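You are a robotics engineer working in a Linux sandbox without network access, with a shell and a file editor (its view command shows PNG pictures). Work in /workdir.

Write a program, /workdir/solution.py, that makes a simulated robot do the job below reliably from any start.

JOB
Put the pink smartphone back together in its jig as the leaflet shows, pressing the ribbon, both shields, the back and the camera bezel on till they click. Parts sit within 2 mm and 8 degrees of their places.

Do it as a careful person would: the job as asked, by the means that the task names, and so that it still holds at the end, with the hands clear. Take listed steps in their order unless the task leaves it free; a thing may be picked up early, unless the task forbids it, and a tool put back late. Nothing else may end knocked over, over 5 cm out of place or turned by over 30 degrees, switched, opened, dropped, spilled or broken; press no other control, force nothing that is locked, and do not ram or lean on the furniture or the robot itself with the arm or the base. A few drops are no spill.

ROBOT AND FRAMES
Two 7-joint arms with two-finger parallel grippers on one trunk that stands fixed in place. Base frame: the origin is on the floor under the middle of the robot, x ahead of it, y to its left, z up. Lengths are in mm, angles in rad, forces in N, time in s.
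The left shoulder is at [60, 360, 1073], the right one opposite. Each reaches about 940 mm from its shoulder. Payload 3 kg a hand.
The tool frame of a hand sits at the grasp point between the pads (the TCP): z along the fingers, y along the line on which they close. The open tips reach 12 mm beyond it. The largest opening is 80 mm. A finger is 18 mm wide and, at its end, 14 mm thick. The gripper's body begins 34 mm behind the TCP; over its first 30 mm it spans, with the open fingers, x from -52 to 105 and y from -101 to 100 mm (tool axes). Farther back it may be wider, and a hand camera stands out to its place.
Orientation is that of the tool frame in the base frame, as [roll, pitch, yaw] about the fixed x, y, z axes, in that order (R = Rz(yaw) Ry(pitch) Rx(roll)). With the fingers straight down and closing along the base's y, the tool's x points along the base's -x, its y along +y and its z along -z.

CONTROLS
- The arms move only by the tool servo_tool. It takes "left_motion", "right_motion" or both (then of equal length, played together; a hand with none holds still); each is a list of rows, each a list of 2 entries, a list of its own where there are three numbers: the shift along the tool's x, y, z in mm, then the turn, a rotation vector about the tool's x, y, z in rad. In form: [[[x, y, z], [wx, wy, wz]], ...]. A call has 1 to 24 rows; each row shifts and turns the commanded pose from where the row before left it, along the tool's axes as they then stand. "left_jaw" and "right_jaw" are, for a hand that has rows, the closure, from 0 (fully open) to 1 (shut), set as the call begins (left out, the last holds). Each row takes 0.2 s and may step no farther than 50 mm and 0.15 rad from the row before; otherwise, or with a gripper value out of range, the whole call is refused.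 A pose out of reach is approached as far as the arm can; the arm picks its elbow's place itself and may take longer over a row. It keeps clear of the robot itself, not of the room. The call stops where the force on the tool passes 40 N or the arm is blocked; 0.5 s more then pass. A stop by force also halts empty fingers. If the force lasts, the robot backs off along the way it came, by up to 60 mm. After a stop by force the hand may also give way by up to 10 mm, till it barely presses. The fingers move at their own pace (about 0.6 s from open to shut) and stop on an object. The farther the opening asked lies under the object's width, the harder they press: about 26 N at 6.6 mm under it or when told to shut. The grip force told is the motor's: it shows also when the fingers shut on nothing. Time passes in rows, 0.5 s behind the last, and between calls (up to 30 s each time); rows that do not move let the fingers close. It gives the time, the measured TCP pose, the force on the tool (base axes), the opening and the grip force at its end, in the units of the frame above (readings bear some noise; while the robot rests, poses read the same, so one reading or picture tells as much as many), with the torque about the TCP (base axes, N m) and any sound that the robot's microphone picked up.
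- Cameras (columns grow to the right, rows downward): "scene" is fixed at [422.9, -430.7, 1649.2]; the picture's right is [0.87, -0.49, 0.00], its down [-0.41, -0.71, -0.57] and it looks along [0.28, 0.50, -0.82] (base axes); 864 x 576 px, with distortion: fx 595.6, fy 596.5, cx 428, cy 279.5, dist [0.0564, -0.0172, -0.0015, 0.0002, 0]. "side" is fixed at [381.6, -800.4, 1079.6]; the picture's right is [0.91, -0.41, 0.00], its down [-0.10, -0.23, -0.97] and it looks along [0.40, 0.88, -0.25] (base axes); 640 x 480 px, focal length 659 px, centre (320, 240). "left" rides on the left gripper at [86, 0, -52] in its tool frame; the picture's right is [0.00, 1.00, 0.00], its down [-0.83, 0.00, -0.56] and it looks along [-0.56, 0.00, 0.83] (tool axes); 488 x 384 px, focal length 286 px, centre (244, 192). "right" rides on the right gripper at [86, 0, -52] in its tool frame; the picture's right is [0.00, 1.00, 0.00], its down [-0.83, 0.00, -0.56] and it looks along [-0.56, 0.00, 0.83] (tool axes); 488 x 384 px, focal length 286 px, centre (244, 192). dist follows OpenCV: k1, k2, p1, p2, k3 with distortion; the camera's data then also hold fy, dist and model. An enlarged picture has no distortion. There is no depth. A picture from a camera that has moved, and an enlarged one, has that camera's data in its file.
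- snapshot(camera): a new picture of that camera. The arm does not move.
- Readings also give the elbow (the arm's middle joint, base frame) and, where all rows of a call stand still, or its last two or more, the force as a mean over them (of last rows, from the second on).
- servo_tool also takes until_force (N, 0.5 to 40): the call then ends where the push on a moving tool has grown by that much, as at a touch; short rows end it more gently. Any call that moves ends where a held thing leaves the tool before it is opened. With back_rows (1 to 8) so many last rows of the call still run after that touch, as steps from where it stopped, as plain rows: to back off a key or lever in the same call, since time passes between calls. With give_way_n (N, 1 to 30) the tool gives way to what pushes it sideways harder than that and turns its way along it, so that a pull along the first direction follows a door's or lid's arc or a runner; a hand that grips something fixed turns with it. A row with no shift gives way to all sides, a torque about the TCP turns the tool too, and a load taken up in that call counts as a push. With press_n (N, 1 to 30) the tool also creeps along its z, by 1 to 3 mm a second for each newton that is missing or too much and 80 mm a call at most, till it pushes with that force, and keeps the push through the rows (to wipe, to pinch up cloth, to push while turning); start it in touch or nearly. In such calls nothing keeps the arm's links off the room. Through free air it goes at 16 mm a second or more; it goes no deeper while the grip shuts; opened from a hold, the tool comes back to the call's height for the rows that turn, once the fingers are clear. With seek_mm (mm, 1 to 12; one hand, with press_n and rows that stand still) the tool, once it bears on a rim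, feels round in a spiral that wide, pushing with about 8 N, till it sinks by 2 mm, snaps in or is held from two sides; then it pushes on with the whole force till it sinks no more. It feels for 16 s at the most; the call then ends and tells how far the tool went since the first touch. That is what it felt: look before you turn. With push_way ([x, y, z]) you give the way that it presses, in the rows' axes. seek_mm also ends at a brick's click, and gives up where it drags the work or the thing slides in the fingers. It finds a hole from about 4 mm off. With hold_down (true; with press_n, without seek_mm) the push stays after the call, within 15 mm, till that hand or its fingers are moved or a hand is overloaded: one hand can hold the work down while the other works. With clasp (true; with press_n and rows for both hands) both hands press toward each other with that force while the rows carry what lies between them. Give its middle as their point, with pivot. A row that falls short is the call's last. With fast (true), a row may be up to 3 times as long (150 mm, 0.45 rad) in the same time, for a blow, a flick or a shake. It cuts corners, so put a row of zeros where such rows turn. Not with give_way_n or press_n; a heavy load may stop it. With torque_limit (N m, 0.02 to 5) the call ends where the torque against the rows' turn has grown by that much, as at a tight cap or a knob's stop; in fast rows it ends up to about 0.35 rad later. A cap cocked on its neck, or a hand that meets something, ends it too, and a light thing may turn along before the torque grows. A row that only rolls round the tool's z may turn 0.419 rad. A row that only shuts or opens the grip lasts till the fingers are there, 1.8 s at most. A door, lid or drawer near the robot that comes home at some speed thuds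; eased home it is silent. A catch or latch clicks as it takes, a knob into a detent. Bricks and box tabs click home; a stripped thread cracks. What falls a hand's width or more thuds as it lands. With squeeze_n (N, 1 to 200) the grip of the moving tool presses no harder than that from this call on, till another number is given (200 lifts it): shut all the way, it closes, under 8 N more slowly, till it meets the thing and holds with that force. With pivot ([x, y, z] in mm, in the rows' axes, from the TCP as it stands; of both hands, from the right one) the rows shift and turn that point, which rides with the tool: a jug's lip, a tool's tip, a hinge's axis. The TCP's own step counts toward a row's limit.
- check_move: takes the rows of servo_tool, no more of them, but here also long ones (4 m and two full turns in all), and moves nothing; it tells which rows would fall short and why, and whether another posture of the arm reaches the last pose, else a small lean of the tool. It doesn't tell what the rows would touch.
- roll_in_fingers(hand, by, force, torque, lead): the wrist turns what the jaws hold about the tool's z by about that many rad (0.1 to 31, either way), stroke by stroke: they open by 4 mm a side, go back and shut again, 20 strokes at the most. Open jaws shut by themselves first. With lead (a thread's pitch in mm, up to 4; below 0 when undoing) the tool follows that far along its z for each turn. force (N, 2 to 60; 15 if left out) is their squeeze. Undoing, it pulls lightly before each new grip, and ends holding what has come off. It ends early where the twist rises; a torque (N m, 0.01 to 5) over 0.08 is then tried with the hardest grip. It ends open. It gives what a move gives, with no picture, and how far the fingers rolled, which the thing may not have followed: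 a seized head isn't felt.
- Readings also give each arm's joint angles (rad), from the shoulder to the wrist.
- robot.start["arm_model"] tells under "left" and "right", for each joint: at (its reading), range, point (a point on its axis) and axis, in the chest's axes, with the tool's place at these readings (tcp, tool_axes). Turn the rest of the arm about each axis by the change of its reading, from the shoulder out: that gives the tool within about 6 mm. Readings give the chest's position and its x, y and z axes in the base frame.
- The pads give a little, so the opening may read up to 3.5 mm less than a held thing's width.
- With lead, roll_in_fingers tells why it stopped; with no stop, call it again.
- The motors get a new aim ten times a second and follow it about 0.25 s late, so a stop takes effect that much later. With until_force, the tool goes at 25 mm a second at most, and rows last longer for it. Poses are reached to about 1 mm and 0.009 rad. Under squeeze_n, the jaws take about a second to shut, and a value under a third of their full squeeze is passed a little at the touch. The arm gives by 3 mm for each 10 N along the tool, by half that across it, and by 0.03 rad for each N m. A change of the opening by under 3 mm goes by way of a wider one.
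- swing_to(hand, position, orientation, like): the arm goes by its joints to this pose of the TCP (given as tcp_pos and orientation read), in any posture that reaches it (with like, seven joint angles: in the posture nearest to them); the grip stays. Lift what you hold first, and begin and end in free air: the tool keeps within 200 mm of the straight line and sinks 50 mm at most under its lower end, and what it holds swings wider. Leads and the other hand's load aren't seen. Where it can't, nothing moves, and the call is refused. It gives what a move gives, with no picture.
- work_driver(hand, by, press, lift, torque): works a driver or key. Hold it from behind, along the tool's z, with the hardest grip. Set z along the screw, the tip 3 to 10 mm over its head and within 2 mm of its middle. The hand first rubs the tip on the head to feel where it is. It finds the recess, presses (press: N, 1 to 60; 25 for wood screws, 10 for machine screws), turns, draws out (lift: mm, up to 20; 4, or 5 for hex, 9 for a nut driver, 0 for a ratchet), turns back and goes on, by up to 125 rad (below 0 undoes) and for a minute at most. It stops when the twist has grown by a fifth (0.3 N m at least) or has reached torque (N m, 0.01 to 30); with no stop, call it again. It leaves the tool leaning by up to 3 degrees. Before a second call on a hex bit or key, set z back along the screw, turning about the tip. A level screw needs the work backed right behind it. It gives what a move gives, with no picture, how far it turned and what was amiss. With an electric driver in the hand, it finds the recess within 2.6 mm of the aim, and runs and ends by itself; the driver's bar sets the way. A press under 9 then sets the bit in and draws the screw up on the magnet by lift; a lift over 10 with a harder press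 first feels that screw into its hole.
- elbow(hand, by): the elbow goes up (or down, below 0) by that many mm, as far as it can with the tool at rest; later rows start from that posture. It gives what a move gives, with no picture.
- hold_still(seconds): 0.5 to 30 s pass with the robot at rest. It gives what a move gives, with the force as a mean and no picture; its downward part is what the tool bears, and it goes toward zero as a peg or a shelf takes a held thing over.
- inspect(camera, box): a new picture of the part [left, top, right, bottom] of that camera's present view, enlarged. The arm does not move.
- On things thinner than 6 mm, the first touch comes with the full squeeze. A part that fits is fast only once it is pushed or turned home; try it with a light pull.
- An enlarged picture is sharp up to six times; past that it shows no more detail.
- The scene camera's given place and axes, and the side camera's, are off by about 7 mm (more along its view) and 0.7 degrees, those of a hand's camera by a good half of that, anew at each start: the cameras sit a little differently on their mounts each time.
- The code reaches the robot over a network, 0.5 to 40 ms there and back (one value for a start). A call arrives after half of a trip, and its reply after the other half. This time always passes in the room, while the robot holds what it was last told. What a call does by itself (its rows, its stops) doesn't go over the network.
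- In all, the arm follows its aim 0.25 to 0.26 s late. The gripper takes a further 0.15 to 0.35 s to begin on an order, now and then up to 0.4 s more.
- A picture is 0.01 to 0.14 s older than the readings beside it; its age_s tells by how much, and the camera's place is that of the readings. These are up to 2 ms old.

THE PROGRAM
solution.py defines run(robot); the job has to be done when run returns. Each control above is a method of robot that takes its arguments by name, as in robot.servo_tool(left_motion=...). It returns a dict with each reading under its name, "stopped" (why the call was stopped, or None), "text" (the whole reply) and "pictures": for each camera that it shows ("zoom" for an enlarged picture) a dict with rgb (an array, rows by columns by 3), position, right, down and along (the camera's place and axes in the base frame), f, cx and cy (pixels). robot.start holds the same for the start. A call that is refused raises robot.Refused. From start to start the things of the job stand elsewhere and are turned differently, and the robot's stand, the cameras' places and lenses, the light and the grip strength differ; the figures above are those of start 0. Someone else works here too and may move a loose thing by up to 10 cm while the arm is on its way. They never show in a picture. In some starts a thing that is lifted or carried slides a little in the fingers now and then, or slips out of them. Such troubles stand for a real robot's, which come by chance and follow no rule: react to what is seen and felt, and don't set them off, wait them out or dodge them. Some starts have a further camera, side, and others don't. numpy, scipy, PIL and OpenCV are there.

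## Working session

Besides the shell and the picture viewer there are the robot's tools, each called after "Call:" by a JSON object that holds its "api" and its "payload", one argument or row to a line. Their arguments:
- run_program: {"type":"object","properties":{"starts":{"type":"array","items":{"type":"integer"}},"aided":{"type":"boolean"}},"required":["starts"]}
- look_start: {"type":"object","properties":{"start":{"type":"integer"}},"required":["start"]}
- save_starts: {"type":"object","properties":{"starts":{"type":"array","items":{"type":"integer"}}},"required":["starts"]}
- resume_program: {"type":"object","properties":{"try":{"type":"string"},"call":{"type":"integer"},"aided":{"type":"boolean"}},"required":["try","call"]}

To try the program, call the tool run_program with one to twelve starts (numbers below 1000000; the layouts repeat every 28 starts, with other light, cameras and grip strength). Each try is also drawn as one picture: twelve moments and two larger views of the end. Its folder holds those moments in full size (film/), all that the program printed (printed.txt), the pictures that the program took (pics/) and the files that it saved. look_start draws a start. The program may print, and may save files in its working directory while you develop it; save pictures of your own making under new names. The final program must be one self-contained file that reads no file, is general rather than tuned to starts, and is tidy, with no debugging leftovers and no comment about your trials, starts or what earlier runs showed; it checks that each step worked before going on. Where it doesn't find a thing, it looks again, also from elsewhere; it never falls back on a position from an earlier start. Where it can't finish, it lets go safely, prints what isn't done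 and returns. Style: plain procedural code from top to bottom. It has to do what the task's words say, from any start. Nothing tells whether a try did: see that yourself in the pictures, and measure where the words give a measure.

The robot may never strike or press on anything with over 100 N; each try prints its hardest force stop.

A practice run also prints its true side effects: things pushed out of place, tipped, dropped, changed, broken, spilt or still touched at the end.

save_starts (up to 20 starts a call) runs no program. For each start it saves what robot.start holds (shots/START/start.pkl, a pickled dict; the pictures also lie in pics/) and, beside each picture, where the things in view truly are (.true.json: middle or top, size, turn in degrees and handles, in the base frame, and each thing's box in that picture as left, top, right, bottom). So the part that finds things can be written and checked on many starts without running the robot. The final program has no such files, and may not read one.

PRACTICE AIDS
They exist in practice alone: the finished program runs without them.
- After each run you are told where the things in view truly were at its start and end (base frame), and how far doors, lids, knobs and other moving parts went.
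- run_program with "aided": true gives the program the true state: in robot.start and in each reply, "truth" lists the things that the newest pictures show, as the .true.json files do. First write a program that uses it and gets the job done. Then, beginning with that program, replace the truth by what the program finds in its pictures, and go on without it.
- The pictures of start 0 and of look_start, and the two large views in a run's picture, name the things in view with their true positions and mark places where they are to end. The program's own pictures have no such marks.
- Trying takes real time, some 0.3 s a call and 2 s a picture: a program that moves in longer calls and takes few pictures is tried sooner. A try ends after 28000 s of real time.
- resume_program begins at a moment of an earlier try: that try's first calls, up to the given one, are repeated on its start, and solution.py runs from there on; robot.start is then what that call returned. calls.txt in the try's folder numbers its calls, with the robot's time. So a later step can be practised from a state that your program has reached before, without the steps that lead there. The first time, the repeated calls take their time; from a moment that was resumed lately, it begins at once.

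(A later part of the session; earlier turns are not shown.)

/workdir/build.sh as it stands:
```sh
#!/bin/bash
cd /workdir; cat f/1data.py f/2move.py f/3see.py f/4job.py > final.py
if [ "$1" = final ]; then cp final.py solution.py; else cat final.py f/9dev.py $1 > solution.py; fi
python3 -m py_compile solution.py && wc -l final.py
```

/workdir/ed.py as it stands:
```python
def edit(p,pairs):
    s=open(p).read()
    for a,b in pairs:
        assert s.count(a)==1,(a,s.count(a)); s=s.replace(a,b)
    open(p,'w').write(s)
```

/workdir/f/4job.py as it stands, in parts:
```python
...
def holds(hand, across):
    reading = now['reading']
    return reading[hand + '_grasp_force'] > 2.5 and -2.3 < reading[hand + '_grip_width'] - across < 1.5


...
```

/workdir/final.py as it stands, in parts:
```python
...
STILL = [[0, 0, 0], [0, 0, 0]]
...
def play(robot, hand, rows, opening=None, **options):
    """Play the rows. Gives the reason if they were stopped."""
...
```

```bash
cd /workdir && cat f/4job.py
```

```text
# ---------------------------------------------------------------- the phone and its jig
def place(name):
    return now['phone'] @ frame(PARTS[name][3])


def body(name, T, around=.1, above=-.3):
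    length, width, height = PARTS[name][:3]
    return T, (-length / 2 - around, -width / 2 - around, 0), (length / 2 + around, width / 2 + around, height + above)


def bodies(*but):
    return [body(name, place(name)) for name in now['fitted'] if name not in but]


def phone_outlines(names):
    """The outlines of the chassis with these parts in it."""
    return OUTLINES['chassis'] * ('back' not in names) + [
        (x + PARTS[name][3][0], y + PARTS[name][3][1], length, width, foot + PARTS[name][3][2], top + PARTS[name][3][2], *rest)
        for name in names if name in ('back', 'bezel') or 'back' not in names
        for x, y, length, width, foot, top, *rest in OUTLINES[name]]


def sight_phone(view, hand, shift=0, boxes=()):
    """Measure the phone anew, within shift mm of where it was. Tells whether the view shows it there."""
    outlines = phone_outlines([name for name in now['fitted'] if name in CLICKING])
    view = behind(view, [*boxes, *bodies('back')])
    last = level(*now['phone'][:2, 3], now['deck'][hand], yaw_of(now['phone']))
    T, share = closest(refine([view], outlines, last, STEADY, reaches) for reaches in ((4, 3, 2, 2), (8, 6, 4, 3, 2, 2)))
    if shift:
        moved = refine([view], outlines, search(view, outlines, last, shift, shift / 100), LYING)
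        if moved[1] > share + (.1 if norm(moved[0][:2, 3] - T[:2, 3]) > 1 else -.03):
            T, share = moved
    if share > .55:
        now['phone'] = T
    return share > .55


def spot_phone(robot, hand):
    """Find the phone roughly, from high up."""
    x, y = now['phone'][:2, 3]
    for dx, dy, lean in ((-40, 0, .6), (0, 130, .4), (0, -130, .4), (-120, 0, .6)):
        point = (x + dx, y + dy, TABLE + DECK)
        look_from(robot, hand, point, 0, lean, 360, opening=80)
        found = spot(shoot(robot, hand, point, 500), phone_outlines(now['fitted']), TABLE + DECK, 1)
        if found and found[0][0] > .42:
            now['phone'] = found[0][1]
            return
    raise RuntimeError('the phone is not to be seen')


def find_phone(robot, hand):
    """Measure the phone from close by, where it was or wherever it now is."""
    for lean in (.4, .4, .2):
        look_from(robot, hand, now['phone'][:3, 3], 0, lean, 200, opening=80)
        if sight_phone(shoot(robot, hand, now['phone'][:3, 3], 170), hand, 12):
            return
        spot_phone(robot, hand)
    raise RuntimeError('the phone cannot be measured')


def calibrate(robot, hand):
    """Find how the hand's camera really sits, and the chassis, from several views of the empty chassis."""
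    outlines, free = OUTLINES['chassis'], (20, 20, 20, .03, .03, .1)
    for attempt in range(3):
        tools, seen = [], []
        for yaw, lean in ((0, .75), (.7, .2), (0, .1), (-.7, .3), (-1.3, .2), (-.4, .55)):
            look_from(robot, hand, now['phone'][:3, 3], yaw * SIDE[hand], lean, 160, opening=80)
            view = shoot(robot, hand, now['phone'][:3, 3], 135)
            T, _ = refine([view], outlines, search(view, outlines, now['phone'], 22, .08), free, (12, 10, 8, 6))
            T, share = refine([view], outlines, T, free, (4, 3, 2, 2))
            if share > .6:
                tools.append(view['tool'])
                seen.append(inv(view['eye']) @ T)

        def misfit(x):
            camera, chassis = MOUNT @ frame(x[:3], x[3:6]), level(*x[6:])
            return np.concatenate([apart(chassis, A @ camera @ B) / [.13, .13, .1, .0012, .0012, .0008]
                                   for A, B in zip(tools, seen)] + [x[:6] / [5, 5, 5, .008, .008, .008]])

        if len(seen) >= 5:
            best = least_squares(misfit, np.r_[np.zeros(6), now['phone'][:3, 3], yaw_of(now['phone'])],
                                 x_scale='jac', loss='soft_l1', f_scale=2)
            if np.sqrt(np.mean(best.fun ** 2)) < 2.5:
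                now['camera'][hand] = MOUNT @ frame(best.x[:3], best.x[3:6])
                now['phone'], now['deck'][hand] = level(*best.x[6:]), best.x[8]
                return
        spot_phone(robot, hand)
    raise RuntimeError(f'the {hand} camera cannot be calibrated')


def pull_jig(robot, hand):
    """Draw the jig, by the chassis in it, to where both hands can work on all of it."""
    hold = level(-15, 0, 9) @ leaning(.35)
    for attempt in range(4):
        distance = min(130 - now['pulled'], now['phone'][0, 3] - 635)
        if distance < 20:
            return
        travel(robot, hand, raised(now['phone'] @ hold, 25), opening=80)
        if sight_phone(shoot(robot, hand, now['phone'][:3, 3], 110), hand, 6):
            before = now['phone'][0, 3]
            if not move(robot, hand, now['phone'] @ hold, step=5, until_force=5):
                play(robot, hand, [STILL] * 7, opening=0, squeeze_n=16)
                if holds(hand, 66):
                    # Bearing down keeps the chassis from riding up over the jig's stops.
                    play(robot, hand, [STILL] * 4, press_n=6, push_way=downward(hand))
                    move(robot, hand, frame((-distance, 0, 0)) @ tool(hand), step=7, press_n=6, push_way=downward(hand))
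                    now['phone'] = level(*(tool(hand) @ inv(hold))[:3, 3], yaw_of(now['phone']))
                    now['pulled'] += before - now['phone'][0, 3]
            let_go(robot, hand, 80)
        find_phone(robot, hand)
    raise RuntimeError('the jig cannot be drawn within reach')


def push_jig_back(robot):
    """Push the jig by its near end, with the back of a finger, as far as it was drawn."""
    if now['pulled'] < 15:
        return
    hand, gap = use(robot, nearer()), 6
    find_phone(robot, hand)
    for attempt in range(5):
        before = now['phone'][0, 3]
        start = now['phone'] @ level(-88 - 14 - gap, 0, -2, SIDE[hand] * np.pi / 2) @ leaning(0)
        travel(robot, hand, raised(start, 40), opening=0)
        if not move(robot, hand, start, step=5, until_force=4):
            move(robot, hand, frame((now['pulled'] + gap, 0, 0)) @ start, step=4, until_force=25)
            now['phone'] = frame((max(0, tool(hand)[0, 3] - start[0, 3] - gap), 0, 0)) @ now['phone']
            move(robot, hand, frame((-8, 0, 0)) @ tool(hand), step=4)
        lift(robot, hand, 45)
        find_phone(robot, hand)
        now['pulled'] -= now['phone'][0, 3] - before
        if now['pulled'] < 15:
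            return
    raise RuntimeError('the jig is not back in its place')


# ---------------------------------------------------------------- finding and taking a part
def posts(hand):
    return now['deck'][hand] - DECK + POSTS


def survey(robot, hand, x, y, tiled):
    """Views from high over the point: one wide, or four closer ones for small parts."""
    look_from(robot, hand, (x - 45, y, posts(hand)), 0, .6, 370, opening=0)
    tiles = [(x + dx, y + dy, posts(hand)) for dx in (-72, 72) for dy in (-92, 92)]
    return [shoot(robot, hand, tile, 195) for tile in tiles] if tiled else [shoot(robot, hand, (x, y, posts(hand)), 550)]


def sightings(views, hand, name, mat=None):
    """Where the part may be in these views, likeliest first; never where another part has been fitted."""
    found = [pair for view in views for pair in spot(view, OUTLINES[name], posts(hand), PARTS[name][5], mat=mat)]
    return [T for _, T in distinct([(score, T) for score, T in found if not is_fitted(T, name)], max(PARTS[name][:2]) / 2)]


def is_fitted(T, name):
    """Whether what was taken for this part, at T, is another part of its layer that is already in the phone."""
    return any(norm(T[:2, 3] - place(other)[:2, 3]) < 5 and PARTS[other][3][2] == PARTS[name][3][2] for other in now['fitted'])


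def find(robot, hand, name, guesses, yaw, misses):
    """Look for the part: where it is expected, then round there, then over the hand's side of the table."""
    small, side = hand == 'left', SIDE[hand]
    x, y = guesses[0][:2, 3] if guesses else (750, 200 * side)
    for station in ((x, y), (790, 350 * side), (700, 230 * side), (x + 40, y - 80 * side), (670, 100 * side), None):
        for guess in guesses:
            found = examine(robot, hand, name, guess, yaw, misses)
            if found:
                return found
        if station:
            views = survey(robot, hand, *station, small)
            guesses = sightings(views, hand, name) if small else sightings(views, hand, name, TEAL)[:2] + sightings(views, hand, name)[:2]
    raise RuntimeError(f'the {name} is not to be found')


def examine(robot, hand, name, guess, yaw, misses):
    """Look closely at what may be the part, then from over the grip. Gives (pose, grip, width gripped) or None."""
    outlines, size, turns = OUTLINES[name], max(PARTS[name][:2]), PARTS[name][5]
    point = (*guess[:2, 3], posts(hand))
    look_close(robot, hand, point, .45, size, min(80, PARTS[name][1] + 14))
    above = shoot(robot, hand, point, 1.2 * size + 45)
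    T, share = recognise(above, hand, name)
    if share < .6:
        return None
    # Of the turns in which the part looks the same, take the one nearest to the expected yaw.
    T = T @ level(0, 0, 0, round((yaw - yaw_of(T)) * turns / 2 / np.pi) * 2 * np.pi / turns)
    for look in range(2):
        guess, grip, across = choose_grip(robot, hand, name, T, misses)
        opening = min(80, across + (14 if abs(guess[2, 3] - posts(hand)) < 2 else 8))
        if travel(robot, hand, raised(guess @ grip, max(22, posts(hand) + 22 - guess[2, 3])), opening=opening):
            return None
        close = shoot(robot, hand, guess[:3, 3], size + 22)
        T, share = measure_aslant([close, above], name, guess)
        if share < .55 or max(abs(apart(guess, T)) / (4, 4, 4, .2, .2, 9)) < 1:
            break
    if np.arccos(min(1, T[2, 2])) * size < 1.5:
        z = posts(hand) if abs(T[2, 3] - posts(hand)) < 1.2 else T[2, 3]
        T, share = refine([close], outlines, level(*T[:2, 3], z, yaw_of(T)), LYING)
    # An empty pocket can pass for a dark part, but for one that lies inside the chassis.
    x, y, z = carry(inv(now['phone']), T[:3, 3])
    return (T, grip, across) if share > .55 and not (abs(x) < 69 and abs(y) < 33 and z < -3) else None


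def measure_aslant(views, name, guess):
    """Measure a part that may have come down aslant on something."""
    T, share = measure(views, OUTLINES[name], guess, 4, .03)
    most = np.minimum(.35, 8 / np.array(PARTS[name][1::-1]))
    for a in np.arange(8 if share < .7 else 0) * np.pi / 4:
        fit = measure(views, OUTLINES[name], guess @ frame(turn=(*most * (np.cos(a), np.sin(a)), 0)), 12, .03)
        if fit[1] > max(.65, share + .05):
            T, share = fit
    return T, share


def recognise(view, hand, name):
    """The part's pose in a close view from above, at whatever height it lies, and the share of its edges that fit."""
    outlines, size = OUTLINES[name], max(PARTS[name][:2])
    turn, best = .8 if PARTS[name][5] == 4 else .15, (None, 0)
    for score, T in spot(view, outlines, posts(hand), PARTS[name][5], fine=1.5)[:2]:
        if is_fitted(T, name):
            continue
        for rise in (0, -6, 6, -12):
            guess = search(view, outlines, along_sight(view, T, rise), 2 + size / 30, turn)
            fit = refine([view], outlines, guess, (5, 5, 1.5, .02, .02, .2))
            if fit[1] > best[1] + .05:
                best = fit
            if best[1] > .8:
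                return best
    return best


def headroom(pose, across, margin, boxes):
    """How far the tool must rise from the pose for its fingers, opened margin mm a side, to clear the boxes."""
    tips = carry(pose, [(x, side * (across / 2 + y), 12) for x in range(-9, 10) for y in range(15 + margin) for side in (1, -1)])
    need = -np.inf
    for T, low, high in boxes:
        own = carry(inv(T), tips)
        over = ((own[:, :2] > np.array(low[:2]) - 1) & (own[:, :2] < np.array(high[:2]) + 1)).all(1)
        need = np.max(high[2] + .3 - own[over, 2], initial=need)
    return need


def phone_boxes():
    return [(now['phone'], (-69, -33, -9), (69, 33, .5)), *bodies()]


def choose_grip(robot, hand, name, T, misses):
    """The part's pose, a tool frame in it that has room and reach, and the width gripped. Each miss skips a choice."""
    length, width, _, _, depth, turns = PARTS[name]
    # Where the other parts stand or stood there are posts, and so there are where this one has fallen off its own.
    stands = [body(other, seen[0]) for other, seen in now['seen'].items()
              if seen and (norm(seen[0][:2, 3] - T[:2, 3]) > 12 or abs(T[2, 3] - posts(hand)) > 2)]
    choices = []
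    for turn in np.array([0, .5, -.5, 1]) * np.pi * SIDE[hand]:
        same = round(turn * turns / 2 / np.pi) * 2 * np.pi / turns
        pose, askew = T @ level(0, 0, 0, same), turn - same
        along, across = (width, length) if abs(askew) > 1 else (length, width)
        if across > 70 or abs(askew) > 2 or abs(yaw_of(pose)) > 2.8 or abs(yaw_of(pose) + askew) > 2.3:
            continue
        for shift in (0, -15, 15) if along > 42 else (0,):
            # A round part touches the pads on a line, which must be well clear of their edge.
            edge = shift - (3.5 if turns == 360 else 2.5)
            grips = [level(0, 0, 0, askew) @ frame((edge, 0, depth)) @ fingertips(lean) for lean in (.25, .45, .12)]
            need = headroom(pose @ grips[0], across, 5, stands + phone_boxes())
            roll = abs((pose @ grips[0])[2, 1])
            cost = max(0, need) // 1.5 + clearance(name, inv(grips[0]), across) // 5 + roll // .15 + abs(shift) / 30
            choices.append((cost, pose, grips, across))
    choices.sort(key=lambda choice: choice[0])
    for k in range(len(choices)):
        _, pose, grips, across = choices[(k + misses) % len(choices)]
        for grip in grips:
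            if reachable(robot, hand, raised(pose @ grip, 25), pose @ grip, raised(place(name) @ grip, 25), place(name) @ grip):
                return pose, grip, across
    raise RuntimeError(f'the {name} lies out of reach')


def holds(hand, across):
    reading = now['reading']
    return reading[hand + '_grasp_force'] > 2.5 and -2.3 < reading[hand + '_grip_width'] - across < 1.5


def let_go(robot, hand, opening):
    play(robot, hand, [STILL] * 4, opening=opening)
    lift(robot, hand)


def in_jaws(held, spread):
    """A spread given along and across the jaws, in the held part's own axes."""
    return np.array(spread)[[1, 0, 2, 4, 3, 5]] if abs(held[1, 0]) > .7 else spread


def sight_gripped(view, name, held):
    """The pose of a part just gripped, and the share of its edges that fit. It may have tipped about the jaws' line."""
    outlines, T = OUTLINES[name], view['tool'] @ held
    fits = [refine([view], outlines, search(view, outlines, T, 1.5, 0), in_jaws(held, (1, .15, .08, .002, .01, .002)))]
    if fits[0][1] < .55:
        fits += [refine([view], outlines, search(view, outlines, T @ frame(turn=tip * held[1, :3]), 4, 0),
                        in_jaws(held, (1, .5, 1, .005, .1, .003)), (10, 6, 4, 2.5, 2)) for tip in (0, -.2, .2)]
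    return closest(fits)


def grasp(robot, hand, name, T, grip, across):
    """Take the part up. Gives its frame in the tool frame, or None."""
    pose = T @ grip
    if not move(robot, hand, raised(pose, 2), step=5, until_force=3):
        if abs(T[2, 3] - posts(hand)) < .5:
            settle(robot, hand, pose, np.eye(4), (0, 0), .6)
        else:
            move(robot, hand, raised(pose, -.6), step=1, until_force=2)
    if tool(hand)[2, 3] - pose[2, 3] > OUTLINES[name][0][5] - PARTS[name][4] + .5:
        lift(robot, hand)
        return None
    for _ in range(2):
        if not holds(hand, across):
            play(robot, hand, [STILL] * 9, opening=across - 3.5, squeeze_n=10 if across > 15 else 6)
    if holds(hand, across):
        # The jaws have squared the part and drawn it to their middle.
        view = shoot(robot, hand, T[:3, 3], max(PARTS[name][:2]) + 12)
        held = inv(grip)
        held[[0, 2], 3] = (inv(view['tool']) @ T)[[0, 2], 3]
        T, share = sight_gripped(view, name, held)
        if share > .5:
            lift(robot, hand, 22)
            return inv(view['tool']) @ T
    let_go(robot, hand, min(80, across + 10))
    return None


# ---------------------------------------------------------------- putting a part in
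def clearance(name, held, across):
    """How far over its place to let the part go, so that neither it nor the opening fingers touch the phone."""
    return max(headroom(place(name) @ inv(held), across, 3, phone_boxes()), 1.5 if name in CLICKING else 2) + .85


def sight_held(view, name, held):
    """The part's frame in the tool frame, in case it has slid in the fingers."""
    outlines, T = OUTLINES[name], view['tool'] @ held
    firm, share = refine([view], outlines, T, in_jaws(held, (.3, .15, .05, .002, .01, .002)))
    moved = norm(firm[:3, 3] - T[:3, 3]) > .3
    if moved or share < .7:
        fits = [refine([view], outlines, guess, in_jaws(held, (.7, .15, 1.5, .005, .1, .003)), (10, 6, 4, 2.5, 2))
                for guess in (T, raised(T, -1.5), search(view, outlines, T, 5, 0))]
        slid, slid_share = closest(fits)
        if slid_share > max(.55, share + (-.02 if moved else .15)):
            return inv(view['tool']) @ slid
    return held


def deliver(robot, hand, name, held, across):
    """Carry the part over its place, line it up and let it go. Tells whether it got there."""
    length, width = PARTS[name][:2]
    origin, other = tool(hand), 'right' if hand == 'left' else 'left'
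    for attempt in range(3):
        beside = raised(place(name) @ inv(held), 24) @ frame((0, -SIDE[hand] * (across / 2 + 25), 0))
        if not holds(hand, across) or travel(robot, hand, beside) or not holds(hand, across):
            return False
        view = shoot(robot, hand, carry(now['phone'], (.6 * PARTS[name][3][0], 0, 0)), 60 + length / 2 + width / 2)
        if sight_phone(view, hand, 6, [body(name, view['tool'] @ held)]):
            break
        travel(robot, hand, overhead(origin))
        find_phone(robot, other)
        park(robot, other)
    else:
        return False
    within = .25 if length < 42 else .3
    high = raised(place(name) @ inv(held), clearance(name, held, across) + 4)
    if move(robot, hand, raised(high, 12), high, step=10):
        return False
    for attempt in range(6):
        if not holds(hand, across):
            return False
        view = shoot(robot, hand, (tool(hand) @ held)[:3, 3], max(25, length, .8 * width) + 30)
        held = sight_held(view, name, held)
        sight_phone(view, hand, 0, [body(name, view['tool'] @ held)])
        goal = raised(place(name), clearance(name, held, across))
        e = apart(goal, view['tool'] @ held)
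        if attempt and max(abs(e[:2])) < within + .04 * attempt and abs(e[2]) < 1 or attempt == 5:
            break
        if settle(robot, hand, goal, held, (length / 2, width / 2), within):
            return False
    let_go(robot, hand, min(80, across + 4))
    return True


def put_down(robot, hand, pose, across):
    """Set what the hand holds down gently where the hand took it from."""
    travel(robot, hand, raised(pose, 22))
    move(robot, hand, raised(pose, -3), step=2, until_force=2.5)
    let_go(robot, hand, min(80, across + 8))


def bring(robot, hand, name, T, held, across):
    """Deliver the part taken from T, or else put it back. Gives the pose near which it now lies."""
    delivered = False
    try:
        delivered = deliver(robot, hand, name, held, across)
    finally:
        if not delivered and holds(hand, across):
            put_down(robot, hand, T @ inv(held), across)
        elif not delivered:
            T = tool(hand) @ held
            lift(robot, hand, opening=min(80, across + 4))
    return place(name) if delivered else T


def inspect_place(robot, hand, name):
    """How the part lies, as shift and turn from its place, by two views; None if it isn't there."""
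    length, width, _, (_, _, depth) = PARTS[name][:4]
    size, views = max(length, width), []
    for lean in (.1, .6):
        look_close(robot, hand, place(name)[:3, 3], lean, size, 60)
        view = shoot(robot, hand, place(name)[:3, 3], max(length, .8 * width) + 35)
        mask = [body(name, place(name), .6, 2)]
        if not (name == 'back' or sight_phone(view, hand, 0, mask) or sight_phone(view, hand, 2, mask)):
            find_phone(robot, hand)
            return None
        views.append((view, now['phone']))
    # Tie both views to the phone, and leave out what the pocket's rim hides.
    x, y = length / 2 + .3, width / 2 + .3
    rim = [(place(name) @ frame(turn=(0, 0, k * np.pi / 2)), ((x, y)[k % 2], -99, -1), (99, 99, 1.9))
           for k in range(4) if depth < 0]
    views = [dict(view, eye=now['phone'] @ inv(phone) @ view['eye'], screens=view['screens'] + rim + bodies(name, 'back'))
             for view, phone in views]
    contrasts = dict(enumerate(IN_POCKET.get(name, ())))
    outlines = [(*outline[:6], contrasts.get(i, outline[6]), *outline[7:]) for i, outline in enumerate(OUTLINES[name])]
    T, share = measure(views[::-1], outlines, place(name), min(3 + size / 6, 12), .2)
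    e = apart(place(name), T)
    e[5] *= any(outline[3] for outline in outlines if outline[6] is not None)  # circles show no turn
    return e if share > .53 and e[2] > -.6 else None


def nudge(robot, hand, name, e):
    """Slide a part that lies a little off its place there, under the edge of the shut fingers; over a pocket, stir it."""
    length, _, height = PARTS[name][:3]
    T = place(name) @ frame(e[:3], e[3:])
    # Where the near edge stands high the fingers would slip down the slope, so their slanting ends go over that edge.
    near = name not in CLICKING and e[4] * length > 1
    pose = level(*carry(T, ((-length / 2 - 1.5) * near, 0, height)), yaw_of(T)) @ fingertips(.25)
    travel(robot, hand, raised(pose, 15), opening=0)
    if not move(robot, hand, raised(pose, 4), step=3, until_force=3):
        settle(robot, hand, raised(pose, 4), np.eye(4), (0, 0), .6)
        if move(robot, hand, raised(pose, -3), step=1, until_force=2):
            way = place(name)[:2, 3] - T[:2, 3]
            end = level(*(T[:2, 3] + way * (1 + .4 / max(norm(way), .5))), 0, -e[5]) @ level(*-T[:2, 3], 0) @ tool(hand)
            ring = [frame((1.2 * np.cos(a), 1.2 * np.sin(a), 0)) @ end for a in np.arange(9) * np.pi / 4]
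            stir = [row for A, B in zip([end, *ring], [*ring, end]) for row in rows_between(A, B, 1.3)]
            rows = rows_between(tool(hand), end, .5, .02) + stir * (name not in CLICKING)
            play(robot, hand, rows + [STILL], press_n=2, push_way=downward(hand))
    lift(robot, hand)


def press(robot, hand, name):
    """Press on the part's middle with the shut fingers, no harder than it takes to click."""
    pose, snaps = place(name) @ frame((0, 0, PARTS[name][2] + 12)) @ leaning(0), now['snaps']
    travel(robot, hand, raised(pose, 15), opening=0)
    move(robot, hand, raised(pose, 3.5), step=3)
    move(robot, hand, raised(pose, -1), step=.4, until_force=2.5)
    # A hard push on the bezel, which is far from the middle, would lever the back off.
    for force in (3, 4.5, 6) if name == 'bezel' else (4, 7, 10):
        if now['snaps'] == snaps:
            play(robot, hand, [STILL] * 10, press_n=force)
    lift(robot, hand)


def popped():
    """Whether fewer catches hold than clicking parts have been fitted."""
    return now['snaps'] - now['pops'] < len(set(CLICKING) & set(now['fitted']))


def secure(robot, hand):
    """If a part has popped off again, press those that lie open till it is back on."""
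    laid = [name for name in CLICKING if name in now['fitted']]
    for name in 2 * (laid[laid.index('back'):] if 'back' in laid else laid[::-1]):
        if popped():
            press(robot, hand, name)


def seat(robot, hand, name):
    """See that the part sits in its place, and click it home if it is to click. Tells whether it does."""
    length, width = PARTS[name][:2]
    pressed, doubted, snaps = False, False, now['snaps']
    for attempt in range(5):
        e = inspect_place(robot, hand, name)
        if e is None and not doubted:
            # A part that has caught on its pocket's rim can be hard to make out.
            doubted = True
            if name not in CLICKING:
                nudge(robot, hand, name, np.zeros(6))
            continue
        if e is None or norm(e[:2]) > 4.5 or abs(e[5]) * max(length, width) > 5:
            return False
        proud = e[2] + abs(e[3]) * width / 2 + abs(e[4]) * length / 2
        off = norm(e[:2]) + abs(e[5]) * max(length, width) / 4
        if name not in CLICKING and e[2] < .65 and proud < 1.7 and off < 1.5 and norm(e[3:5]) < .2:
            return True
        pressed = name in CLICKING and off < 1.3 and not pressed
        if pressed:
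            press(robot, hand, name)
        elif attempt < 4:
            nudge(robot, hand, name, e)
        if name in CLICKING and now['snaps'] > snaps:
            return True
    return False


def fit(robot, hand, name, guesses):
    """Fetch the part and put it in, again from wherever it ends up if that fails. Tells whether it went in at once."""
    yaw, misses = now['yaw'][hand], 0
    for attempt in range(9):
        T, grip, across = find(robot, hand, name, guesses, yaw, misses)
        if attempt == 0 and abs(T[2, 3] - posts(hand)) < .5:
            now['seen'] = {other: [S for S in seen if norm(S[:2, 3] - T[:2, 3]) > 12] for other, seen in now['seen'].items()}
            now['seen'][name] = [T]
            if PARTS[name][5] == 1:
                now['yaw'][hand] = yaw_of(T)
        held = grasp(robot, hand, name, T, grip, across)
        misses = misses + (attempt > 0) if held is None else 0
        if held is not None:
            T = bring(robot, hand, name, T, held, across)
        if norm(T[:2, 3] - place(name)[:2, 3]) < 5 and seat(robot, hand, name):
            now['fitted'].append(name)
            return attempt == 0
        guesses, yaw = [T], yaw_of(T)
    raise RuntimeError(f'the {name} will not go into its place')


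# ---------------------------------------------------------------- the job
def use(robot, hand):
    """Work with this hand from now on, with the other out of its way."""
    if now['hand'] not in (hand, None):
        park(robot, now['hand'])
    now['hand'] = hand
    return hand


def nearer():
    return 'left' if now['phone'][1, 3] > 0 else 'right'


def stand_clear(robot):
    """Park both hands, first the one that was at work."""
    for hand in ('left', 'right') if now['hand'] == 'left' else ('right', 'left'):
        park(robot, hand)


def hand_for(name):
    """The small parts lie on the left, the large ones on the right."""
    return 'left' if max(PARTS[name][:2]) < 42 else 'right'


def lies_open(name):
    """Whether this is a part for a pocket, with nothing fitted over it."""
    part, lids = PARTS[name], [PARTS[lid] for lid in CLICKING if lid in now['fitted']]
    return name not in CLICKING and all(max(abs(np.subtract(part[3], lid[3])[:2]) / np.add(part[:2], lid[:2])) > .5 for lid in lids)


def review(robot):
    """After a mishap, see that the parts in the open pockets have stayed there, and refit any that hasn't."""
    for attempt in range(4):
        loose = next((name for name in now['fitted'][:-1] if lies_open(name) and not seat(robot, now['hand'], name)), None)
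        if loose is None:
            return
        now['fitted'].remove(loose)
        fit(robot, use(robot, hand_for(loose)), loose, [place(loose)])
    raise RuntimeError('the parts do not stay in their pockets')


def assemble(robot):
    stand_clear(robot)
    spot_phone(robot, use(robot, 'left'))
    first = use(robot, nearer())
    calibrate(robot, first)
    pull_jig(robot, first)
    calibrate(robot, use(robot, 'right' if first == 'left' else 'left'))
    for name in PARTS:
        hand = use(robot, hand_for(name))
        if name not in now['seen']:
            small = hand == 'left'
            views = survey(robot, hand, 750, 290 if small else -230, small)
            now['seen'].update({other: sightings(views, hand, other, None if small else TEAL)
                                for other in PARTS if hand_for(other) == hand})
        if not fit(robot, hand, name, now['seen'][name]):
            review(robot)
        secure(robot, now['hand'])


def run(robot):
    now.update(reading=robot.start, snaps=0, pops=0, hand=None, phone=level(780, 30, TABLE + DECK), pulled=0.0,
               camera=dict.fromkeys(SIDE, MOUNT), deck=dict.fromkeys(SIDE, TABLE + DECK),
               gaps={hand: [] for hand in SIDE}, yaw=dict.fromkeys(SIDE, 0), seen={}, fitted=[])
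    troubles = []
    for step in (assemble, push_jig_back, stand_clear):
        try:
            step(robot)
        except (RuntimeError, robot.Refused) as trouble:
            troubles.append(str(trouble))
    troubles += [f'the {name} is not fitted' for name in PARTS if name not in now['fitted']]
    troubles += ['a part has popped off and will not click home'] * popped()
    print('Not done: ' + '; '.join(troubles) if troubles else 'The phone is together.')
```

```bash
cd /workdir && cat f/xi.py && cat f/9dev.py && cat stats.py && ls runs | tail -30
```

```text
RNG = np.random.default_rng(3); TESTED = set()
_grasp = grasp
def grasp(robot, hand, name, T, grip, across):
    if across < 15 and name not in TESTED:
        TESTED.add(name); P = T @ grip; R = {}; rd = lambda k: now['reading'][hand + '_' + k]
        move(robot, hand, raised(P, 2), step=5, until_force=3); settle(robot, hand, P, np.eye(4), (0, 0), .6)
        for i in range(8):
            for pre, under in ((3, 2.3), (2, 2.0), (3, 3.0)):
                move(robot, hand, P @ frame((0, RNG.uniform(-.3, .3), 0)), opening=across + 8, squeeze_n=200)
                play(robot, hand, [STILL], opening=across + pre)
                st = play(robot, hand, [STILL] * 5, opening=across - under)
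                R.setdefault((pre, under), []).append('%d%s' % (rd('grasp_force'), '' if holds(hand, across) and not st else '!%.1f' % rd('grip_width')))
                play(robot, hand, [STILL], opening=across + 8)
        say('CLOSE', name, across, ' | '.join(' '.join(r) for r in R.values()))
        lift(robot, hand, 22)
        T, grip, across = find(robot, hand, name, [T], yaw_of(T), 0)
    return _grasp(robot, hand, name, T, grip, across)
_fit = fit
class Done(BaseException): pass
def fit(robot, hand, name, guesses):
    if name == 'lower shield': raise Done()
    return _fit(robot, hand, name, guesses)
_run2 = run
def run(robot):
    try: _run2(robot)
    except Done: flush(0)


# ================================================================ development logging
import pickle, time, traceback
np.set_printoptions(precision=2, suppress=True, linewidth=220)
LOG = open('log.txt', 'w'); VIEWS = []; STACK = []; EVENTS = []
def fmt(x):
    if isinstance(x, np.ndarray) and x.shape == (4, 4):
        tilt = np.degrees(np.arccos(min(1, abs(x[2, 2]))))
        return '<%.1f %.1f %.1f y%.1f%s>' % (*x[:3, 3], np.degrees(yaw_of(x)), ' t%.1f' % tilt if tilt > .5 else '')
    if isinstance(x, np.ndarray) and x.shape == (6,): return '[%.2f %.2f %.2f | %.1f %.1f %.1f]' % (*x[:3], *np.degrees(x[3:]))
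    if isinstance(x, (tuple, list)): return '(' + ' '.join(map(fmt, x)) + ')'
    if isinstance(x, (float, np.floating)): return '%.2f' % x
    return str(x)
def say(*a):
    print('%4.0f c%d' % (now['reading']['time_s'], CALLS[0]), '.' * len(STACK), *map(fmt, a), file=LOG, flush=True)
CALLS = [0]; FINDS = {}
def flush(keep):
    while len(VIEWS) > keep:
        v = VIEWS.pop(0); raw = np.clip(v['image'][..., ::-1], 0, 255).astype('u1').copy(); im = raw.copy(); txt = ''
        for k, (nm, (vv, o, T, share)) in enumerate(v['fits'].items()):
            for p in contour(vv, o, T)[1]: cv2.circle(im, tuple(np.round(p * 16).astype(int)), 10, (0, 0, 255) if nm == 'chassis' else (0, 255, 0), -1, cv2.LINE_AA, 4)
            txt += ' %.2f' % share
        im = im[::-1, ::-1].copy(); cv2.putText(im, txt, (380, 378), 0, .5, (0, 255, 255), 1)
        cv2.imwrite(v['tag'] + '.jpg', im, [1, 85])
        pickle.dump((dict(v, image=cv2.imencode('.png', raw)[1], fits={n: (f[0]['screens'], f[0]['eye'], f[2], f[3]) for n, f in v['fits'].items()})), open(v['tag'] + '.pkl', 'wb'))
NV = [0]; PART = ['']
_shoot = shoot
def shoot(*a):
    v = _shoot(*a); v['fits'] = {}; v['tag'] = 'n%03d_%s_%s' % (NV[0], PART[0].replace(' ', '')[:6], STACK[-1][:7] if STACK else ''); NV[0] += 1
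    v['state'] = {k: (list(now[k]) if isinstance(now[k], list) else now[k]) for k in ('phone', 'fitted', 'deck', 'hand')}
    flush(2); VIEWS.append(v); return v
def oname(o): return ([n for n in OUTLINES if OUTLINES[n] is o or STACK[-1:] == ['inspect_place'] and [x[:6] for x in OUTLINES[n]] == [x[:6] for x in o]] + ['chassis'])[0]
def mark(views, o, r):
    for v in views: v['fits'][oname(o)] = (v, o, *r)
_refine = refine
def refine(views, o, *a):
    r = _refine(views, o, *a); mark(views, o, r); LAST[0] = r; return r
LAST = [None]
_closest = closest
def closest(fits):
    r = _closest(fits); LAST[0] = r
    if STACK[-1:] == ['sight_phone']: V = VIEWS[-1]['fits']; V['chassis'] = (*V['chassis'][:2], *r)
    return r
_measure = measure
def measure(views, o, *a):
    r = _measure(views, o, *a); mark(views, o, r); say('measure', views[0]['tag'][:4], r); return r
HEARD = ['']
_note = note
def note(reply):
    HEARD[0] += str(reply.get('heard') or ''); return _note(reply)
_play = play
def play(robot, hand, rows, opening=None, **options):
    h = len(HEARD[0]); r = _play(robot, hand, rows, opening, **options); rd = now['reading']; now['heard'] = HEARD[0]
    q = rd[hand + '_joint angles']
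    if abs(q[4]) > 2: say('WRIST', q, tool(hand))
    if r or len(now['heard']) > h:
        say('!', now['heard'][h:], (r or '')[:90], tool(hand), 'w', rd[hand + '_grip_width'], 'F', rd[hand + '_wrist_force'], options.get('press_n', ''))
        if now['heard'][h:] not in ('', 'snap') or 'left the tool' in (r or '') or 'block' in (r or ''): EVENTS.append('%s:%s' % (PART[0][:6], now['heard'][h:] or r[:25]))
    return r
def logged(fn, after=None):
    def g(*a, **k):
        if fn.__name__ == 'fit': PART[0] = a[2]; say('==', a[2])
        if fn.__name__ in ('nudge', 'put_down') or fn.__name__ == 'find' and FINDS.setdefault(PART[0], []).append(0) is None and len(FINDS[PART[0]]) > 1: EVENTS.append('%s:%s' % (PART[0][:6], fn.__name__))
        c = CALLS[0]; before = now['phone']; STACK.append(fn.__name__)
        try: r = fn(*a, **k)
        finally: STACK.pop()
        t = after(r, a, c, before) if after else (r,)
        if t is not None: say(fn.__name__, *t)
        return r
    globals()[fn.__name__] = g
for fn in (fit, nudge, press, deliver, put_down, inspect_place): logged(fn)
logged(seat, lambda r, a, c, b: (a[2], r))
logged(review, lambda r, a, c, b: (EVENTS.append('review'),))
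logged(find, lambda r, a, c, b: None)
logged(park, lambda r, a, c, b: (a[1], EVENTS.append('unwind')) if len(STACK) else None)
logged(survey, lambda r, a, c, b: a[2:4])
logged(sightings, lambda r, a, c, b: (a[2], *r))
logged(examine, lambda r, a, c, b: (r and (r[0], r[2], LAST[0][1]),))
logged(recognise, lambda r, a, c, b: (a[0]['tag'][:4], r, mark([a[0]], OUTLINES[a[2]], r) if r[0] is not None else ''))
logged(grasp, lambda r, a, c, b: (r is not None and apart(inv(a[4]), r), 'w', now['reading'][a[1] + '_grip_width'], now['reading'][a[1] + '_grasp_force'], LAST[0][1]))
logged(settle, lambda r, a, c, b: (CALLS[0] - c, apart(a[2], tool(a[1]) @ a[3]), r or ''))
logged(sight_held, lambda r, a, c, b: (a[0]['tag'][:4], '' if r is a[2] else ('SLID', apart(a[2], r)), 'at', apart(place(a[1]), a[0]['tool'] @ r), LAST[0][1]))
logged(sight_phone, lambda r, a, c, b: (a[0]['tag'][:4], apart(b, now['phone']), LAST[0][1]))
for fn in (spot_phone, find_phone, pull_jig, push_jig_back): logged(fn, lambda r, a, c, b: (now['hand'], now['phone'], now['pulled']))
logged(calibrate, lambda r, a, c, b: (a[1], apart(MOUNT, now['camera'][a[1]]), now['phone']))
logged(travel, lambda r, a, c, b: r and (r, a[2], tool(a[1]), now['reading'][a[1] + '_joint angles']))
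logged(reachable, lambda r, a, c, b: None if r else (a[3], a[5]))
_ls = least_squares
def least_squares(*a, **k):
    r = _ls(*a, **k); say('lsq', len(r.fun), np.sqrt(np.mean(r.fun ** 2))); return r
class Counting:
    def __init__(s, r): s.r = r
    def __getattr__(s, n):
        x = getattr(s.r, n)
        if n in ('start', 'Refused'): return x
        def g(**k):
            CALLS[0] += 1; r = x(**k)
            if n in ('check_move', 'inspect') and r.get('heard'): say('HEARD IN', n, r['heard']); EVENTS.append('heard in ' + n)
            if n == 'check_move' and 'every row is in reach' not in r['text']: say('CM', r['text'][:330].replace('\n', ' '), now['reading'][now['hand'] + '_joint angles'])
            return r
        return g
_run = run
def run(robot):
    try: _run(Counting(robot))
    except Exception: traceback.print_exc(file=LOG); print(traceback.format_exc()[-600:])
    flush(0); LOG.flush(); print('calls', CALLS[0], 'pics', NV[0], ' '.join(EVENTS)[:400])
import re, glob, sys, numpy as np, collections
np.set_printoptions(precision=2, suppress=True, linewidth=200)
num = lambda s: [float(x) for x in re.findall(r'-?\d+\.\d+', s)]
R = collections.defaultdict(list); press = collections.defaultdict(list)
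for pat in sys.argv[1:]:
  for f in sorted(glob.glob(f'runs/{pat}*/log.txt')):
    part = None; rec = None; n = 0
    for l in open(f):
        if ' == ' in l: part = l.split('== ')[1].strip(); n = 0
        elif ' grasp [' in l: rec = dict(run=f[5:-8], F=num(l.split(' w ')[1])[1], g=num(l.split('grasp')[1])[:6]); n += 1
        elif 'sight_held' in l and rec: rec['at'] = num(l.split(' at ')[1])[:6]
        elif ' measure ' in l: share = num(l)[-1]
        elif 'inspect_place [' in l and rec and 'at' in rec:
            rec['e'] = num(l.split('inspect_place')[1]); rec['share'] = share
            if n == 1: R[part].append(rec)
            rec = None
        elif '! snap' in l: press[part].append(l.split(')')[-1].strip() + ('p' if 'pop' in l else ''))
for p, rs in R.items():
    E = np.array([r['e'] for r in rs]); A = np.array([r['at'] for r in rs]); F = np.array([r['F'] for r in rs]); S = np.array([r['share'] for r in rs])
    print('%-13s n%d rel z %.1f(%.1f..%.1f) F>15:%d share %.2f/%.2f  med' % (p, len(rs), np.median(A[:, 2]), A[:, 2].min(), A[:, 2].max(), (F > 15).sum(), S.min(), np.median(S)), np.median(E, 0), 'mad', 1.5 * np.median(abs(E - np.median(E, 0)), 0), ' '.join(press[p]))
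    for r in rs:
        e = np.array(r['e'])
        if (e[2] > .45 and not press[p]) or np.hypot(*e[:2]) > .7 or abs(e[5]) > (1.5 if press[p] else 4): print('     ', r['run'], 'F', r['F'], 'at', np.array(r['at'])[[0, 1, 2, 5]], '->', e, r['share'])
068_start111
068_start113
068_start115
069_start105
069_start117
069_start118
069_start119
069_start120
069_start121
069_start122
069_start123
070_start124
070_start125
070_start126
070_start127
070_start128
070_start129
070_start130
070_start131
070_start132
070_start133
070_start134
070_start135
071_start131
072_start131
073_start131
074_start105
074_start131
075_start105
076_start105
```

```bash
cd /workdir && cp -r f bak/f_076 && python3 - <<'EOF'
from ed import edit
edit('f/4job.py', [("""    for _ in range(2):
        if not holds(hand, across):
            play(robot, hand, [STILL] * 9, opening=across - 3.5, squeeze_n=10 if across > 15 else 6)
""", """    if across < 15:
        # A short last stroke meets a narrow part more gently than a limit on the squeeze does.
        play(robot, hand, [STILL], opening=across + 3, squeeze_n=200)
        play(robot, hand, [STILL] * 5, opening=across - 3)
    for _ in range(2):
        if not holds(hand, across):
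            play(robot, hand, [STILL] * 9, opening=across - 3.5, squeeze_n=10)
""")])
EOF
./build.sh; python3 stats.py 070 | cut -c1-200
```

```text
1074 final.py
logic board   n12 rel z 4.0(3.3..4.7) F>15:0 share 0.95/0.97  med [0.07 0.03 0.01 0.   0.05 0.  ] mad [0.25 0.1  0.05 0.08 0.23 0.3 ] 
gold camera   n12 rel z 2.7(2.3..3.2) F>15:0 share 0.87/0.93  med [0.17 0.06 0.21 0.1  0.05 0.  ] mad [0.15 0.21 0.02 0.23 0.23 0.3 ] 
      070_start124 F 6.8 at [ 0.12  0.04  3.   -0.3 ] -> [  1.32   0.31   1.18   0.2  -13.1    0.1 ] 0.89
silver camera n11 rel z 2.8(2.5..3.4) F>15:1 share 0.84/0.88  med [ 0.12  0.15  0.13  1.9   0.2  -0.2 ] mad [0.15 0.12 0.07 1.05 0.3  1.5 ] 
earpiece      n11 rel z 2.6(2.4..3.5) F>15:1 share 0.89/0.96  med [-0.04  0.15  0.12 -0.1   0.    0.1 ] mad [0.21 0.33 0.06 0.6  0.3  0.45] 
black camera  n11 rel z 3.4(2.6..4.3) F>15:3 share 0.88/0.94  med [ 0.16 -0.12  0.12 -0.9  -1.2   0.  ] mad [0.22 0.17 0.02 0.6  0.3  0.  ] 
socket board  n11 rel z 4.2(3.3..4.5) F>15:0 share 0.94/0.95  med [ 0.15  0.06  0.1  -0.2   0.3   0.1 ] mad [0.11 0.15 0.04 0.15 0.15 0.15] 
coin motor    n11 rel z 4.3(3.2..4.8) F>15:2 share 0.89/0.95  med [ 0.08 -0.09 -0.04 -0.3   0.4   0.  ] mad [0.15 0.11 0.05 0.75 0.45 0.  ] 
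battery       n10 rel z 3.0(2.4..3.9) F>15:0 share 0.94/0.97  med [-0.07  0.01  0.04 -0.3  -0.1   0.  ] mad [0.29 0.14 0.06 0.   0.15 0.08] 
      070_start135 F 8.8 at [0.14 0.3  3.85 0.1 ] -> [ 0.78  0.22  0.97 -0.1  -1.9   0.1 ] 0.98
ribbon        n10 rel z 2.3(1.9..2.7) F>15:3 share 0.94/0.97  med [ 0.14  0.02  1.23 -1.3   0.1  -0.15] mad [0.18 0.23 0.13 0.38 0.15 0.38]           
lower shield  n11 rel z 2.4(1.9..2.9) F>15:0 share 0.84/0.91  med [ 0.36  0.09  1.71  0.4  -0.2  -0.3 ] mad [0.09 0.15 0.36 0.15 0.15 0.15]  4         
upper shield  n11 rel z 4.0(3.4..4.4) F>15:0 share 0.97/1.00  med [-0.1   0.1   1.48  0.2   0.   -0.1 ] mad [0.27 0.15 0.06 0.15 0.15 0.3 ]          4 
back          n11 rel z 2.2(1.9..3.0) F>15:0 share 0.92/0.97  med [-0.09 -0.17  0.56  0.6   0.   -0.1 ] mad [0.11 0.24 0.21 0.15 0.   0.15] 4 4 4 4 4 4 4 4 4 4 4
      070_start130 F 7.6 at [0.32 0.1  3.01 0.1 ] -> [-0.16 -0.77  0.7   0.2  -0.    0.2 ] 0.97
bezel         n11 rel z 2.3(1.8..2.8) F>15:0 share 0.88/0.99  med [ 0.06 -0.06  1.16  0.5  -0.1  -0.1 ] mad [0.14 0.12 0.07 1.2  0.3  0.15]           
loudspeaker   n10 rel z 2.8(2.5..4.2) F>15:0 share 0.86/0.89  med [0.15 0.08 0.23 0.   0.65 0.1 ] mad [0.07 0.14 0.08 0.15 0.22 0.38] 
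      070_start130 F 3.7 at [ 0.26  0.22  3.81 -0.2 ] -> [-1.65  0.09  1.25  0.1   8.5   0.1 ] 0.91
      070_start134 F 5.9 at [ 0.09 -0.31  4.21 -0.  ] -> [-1.98 -0.42  1.37 -0.3   8.9   0.5 ] 0.92
```

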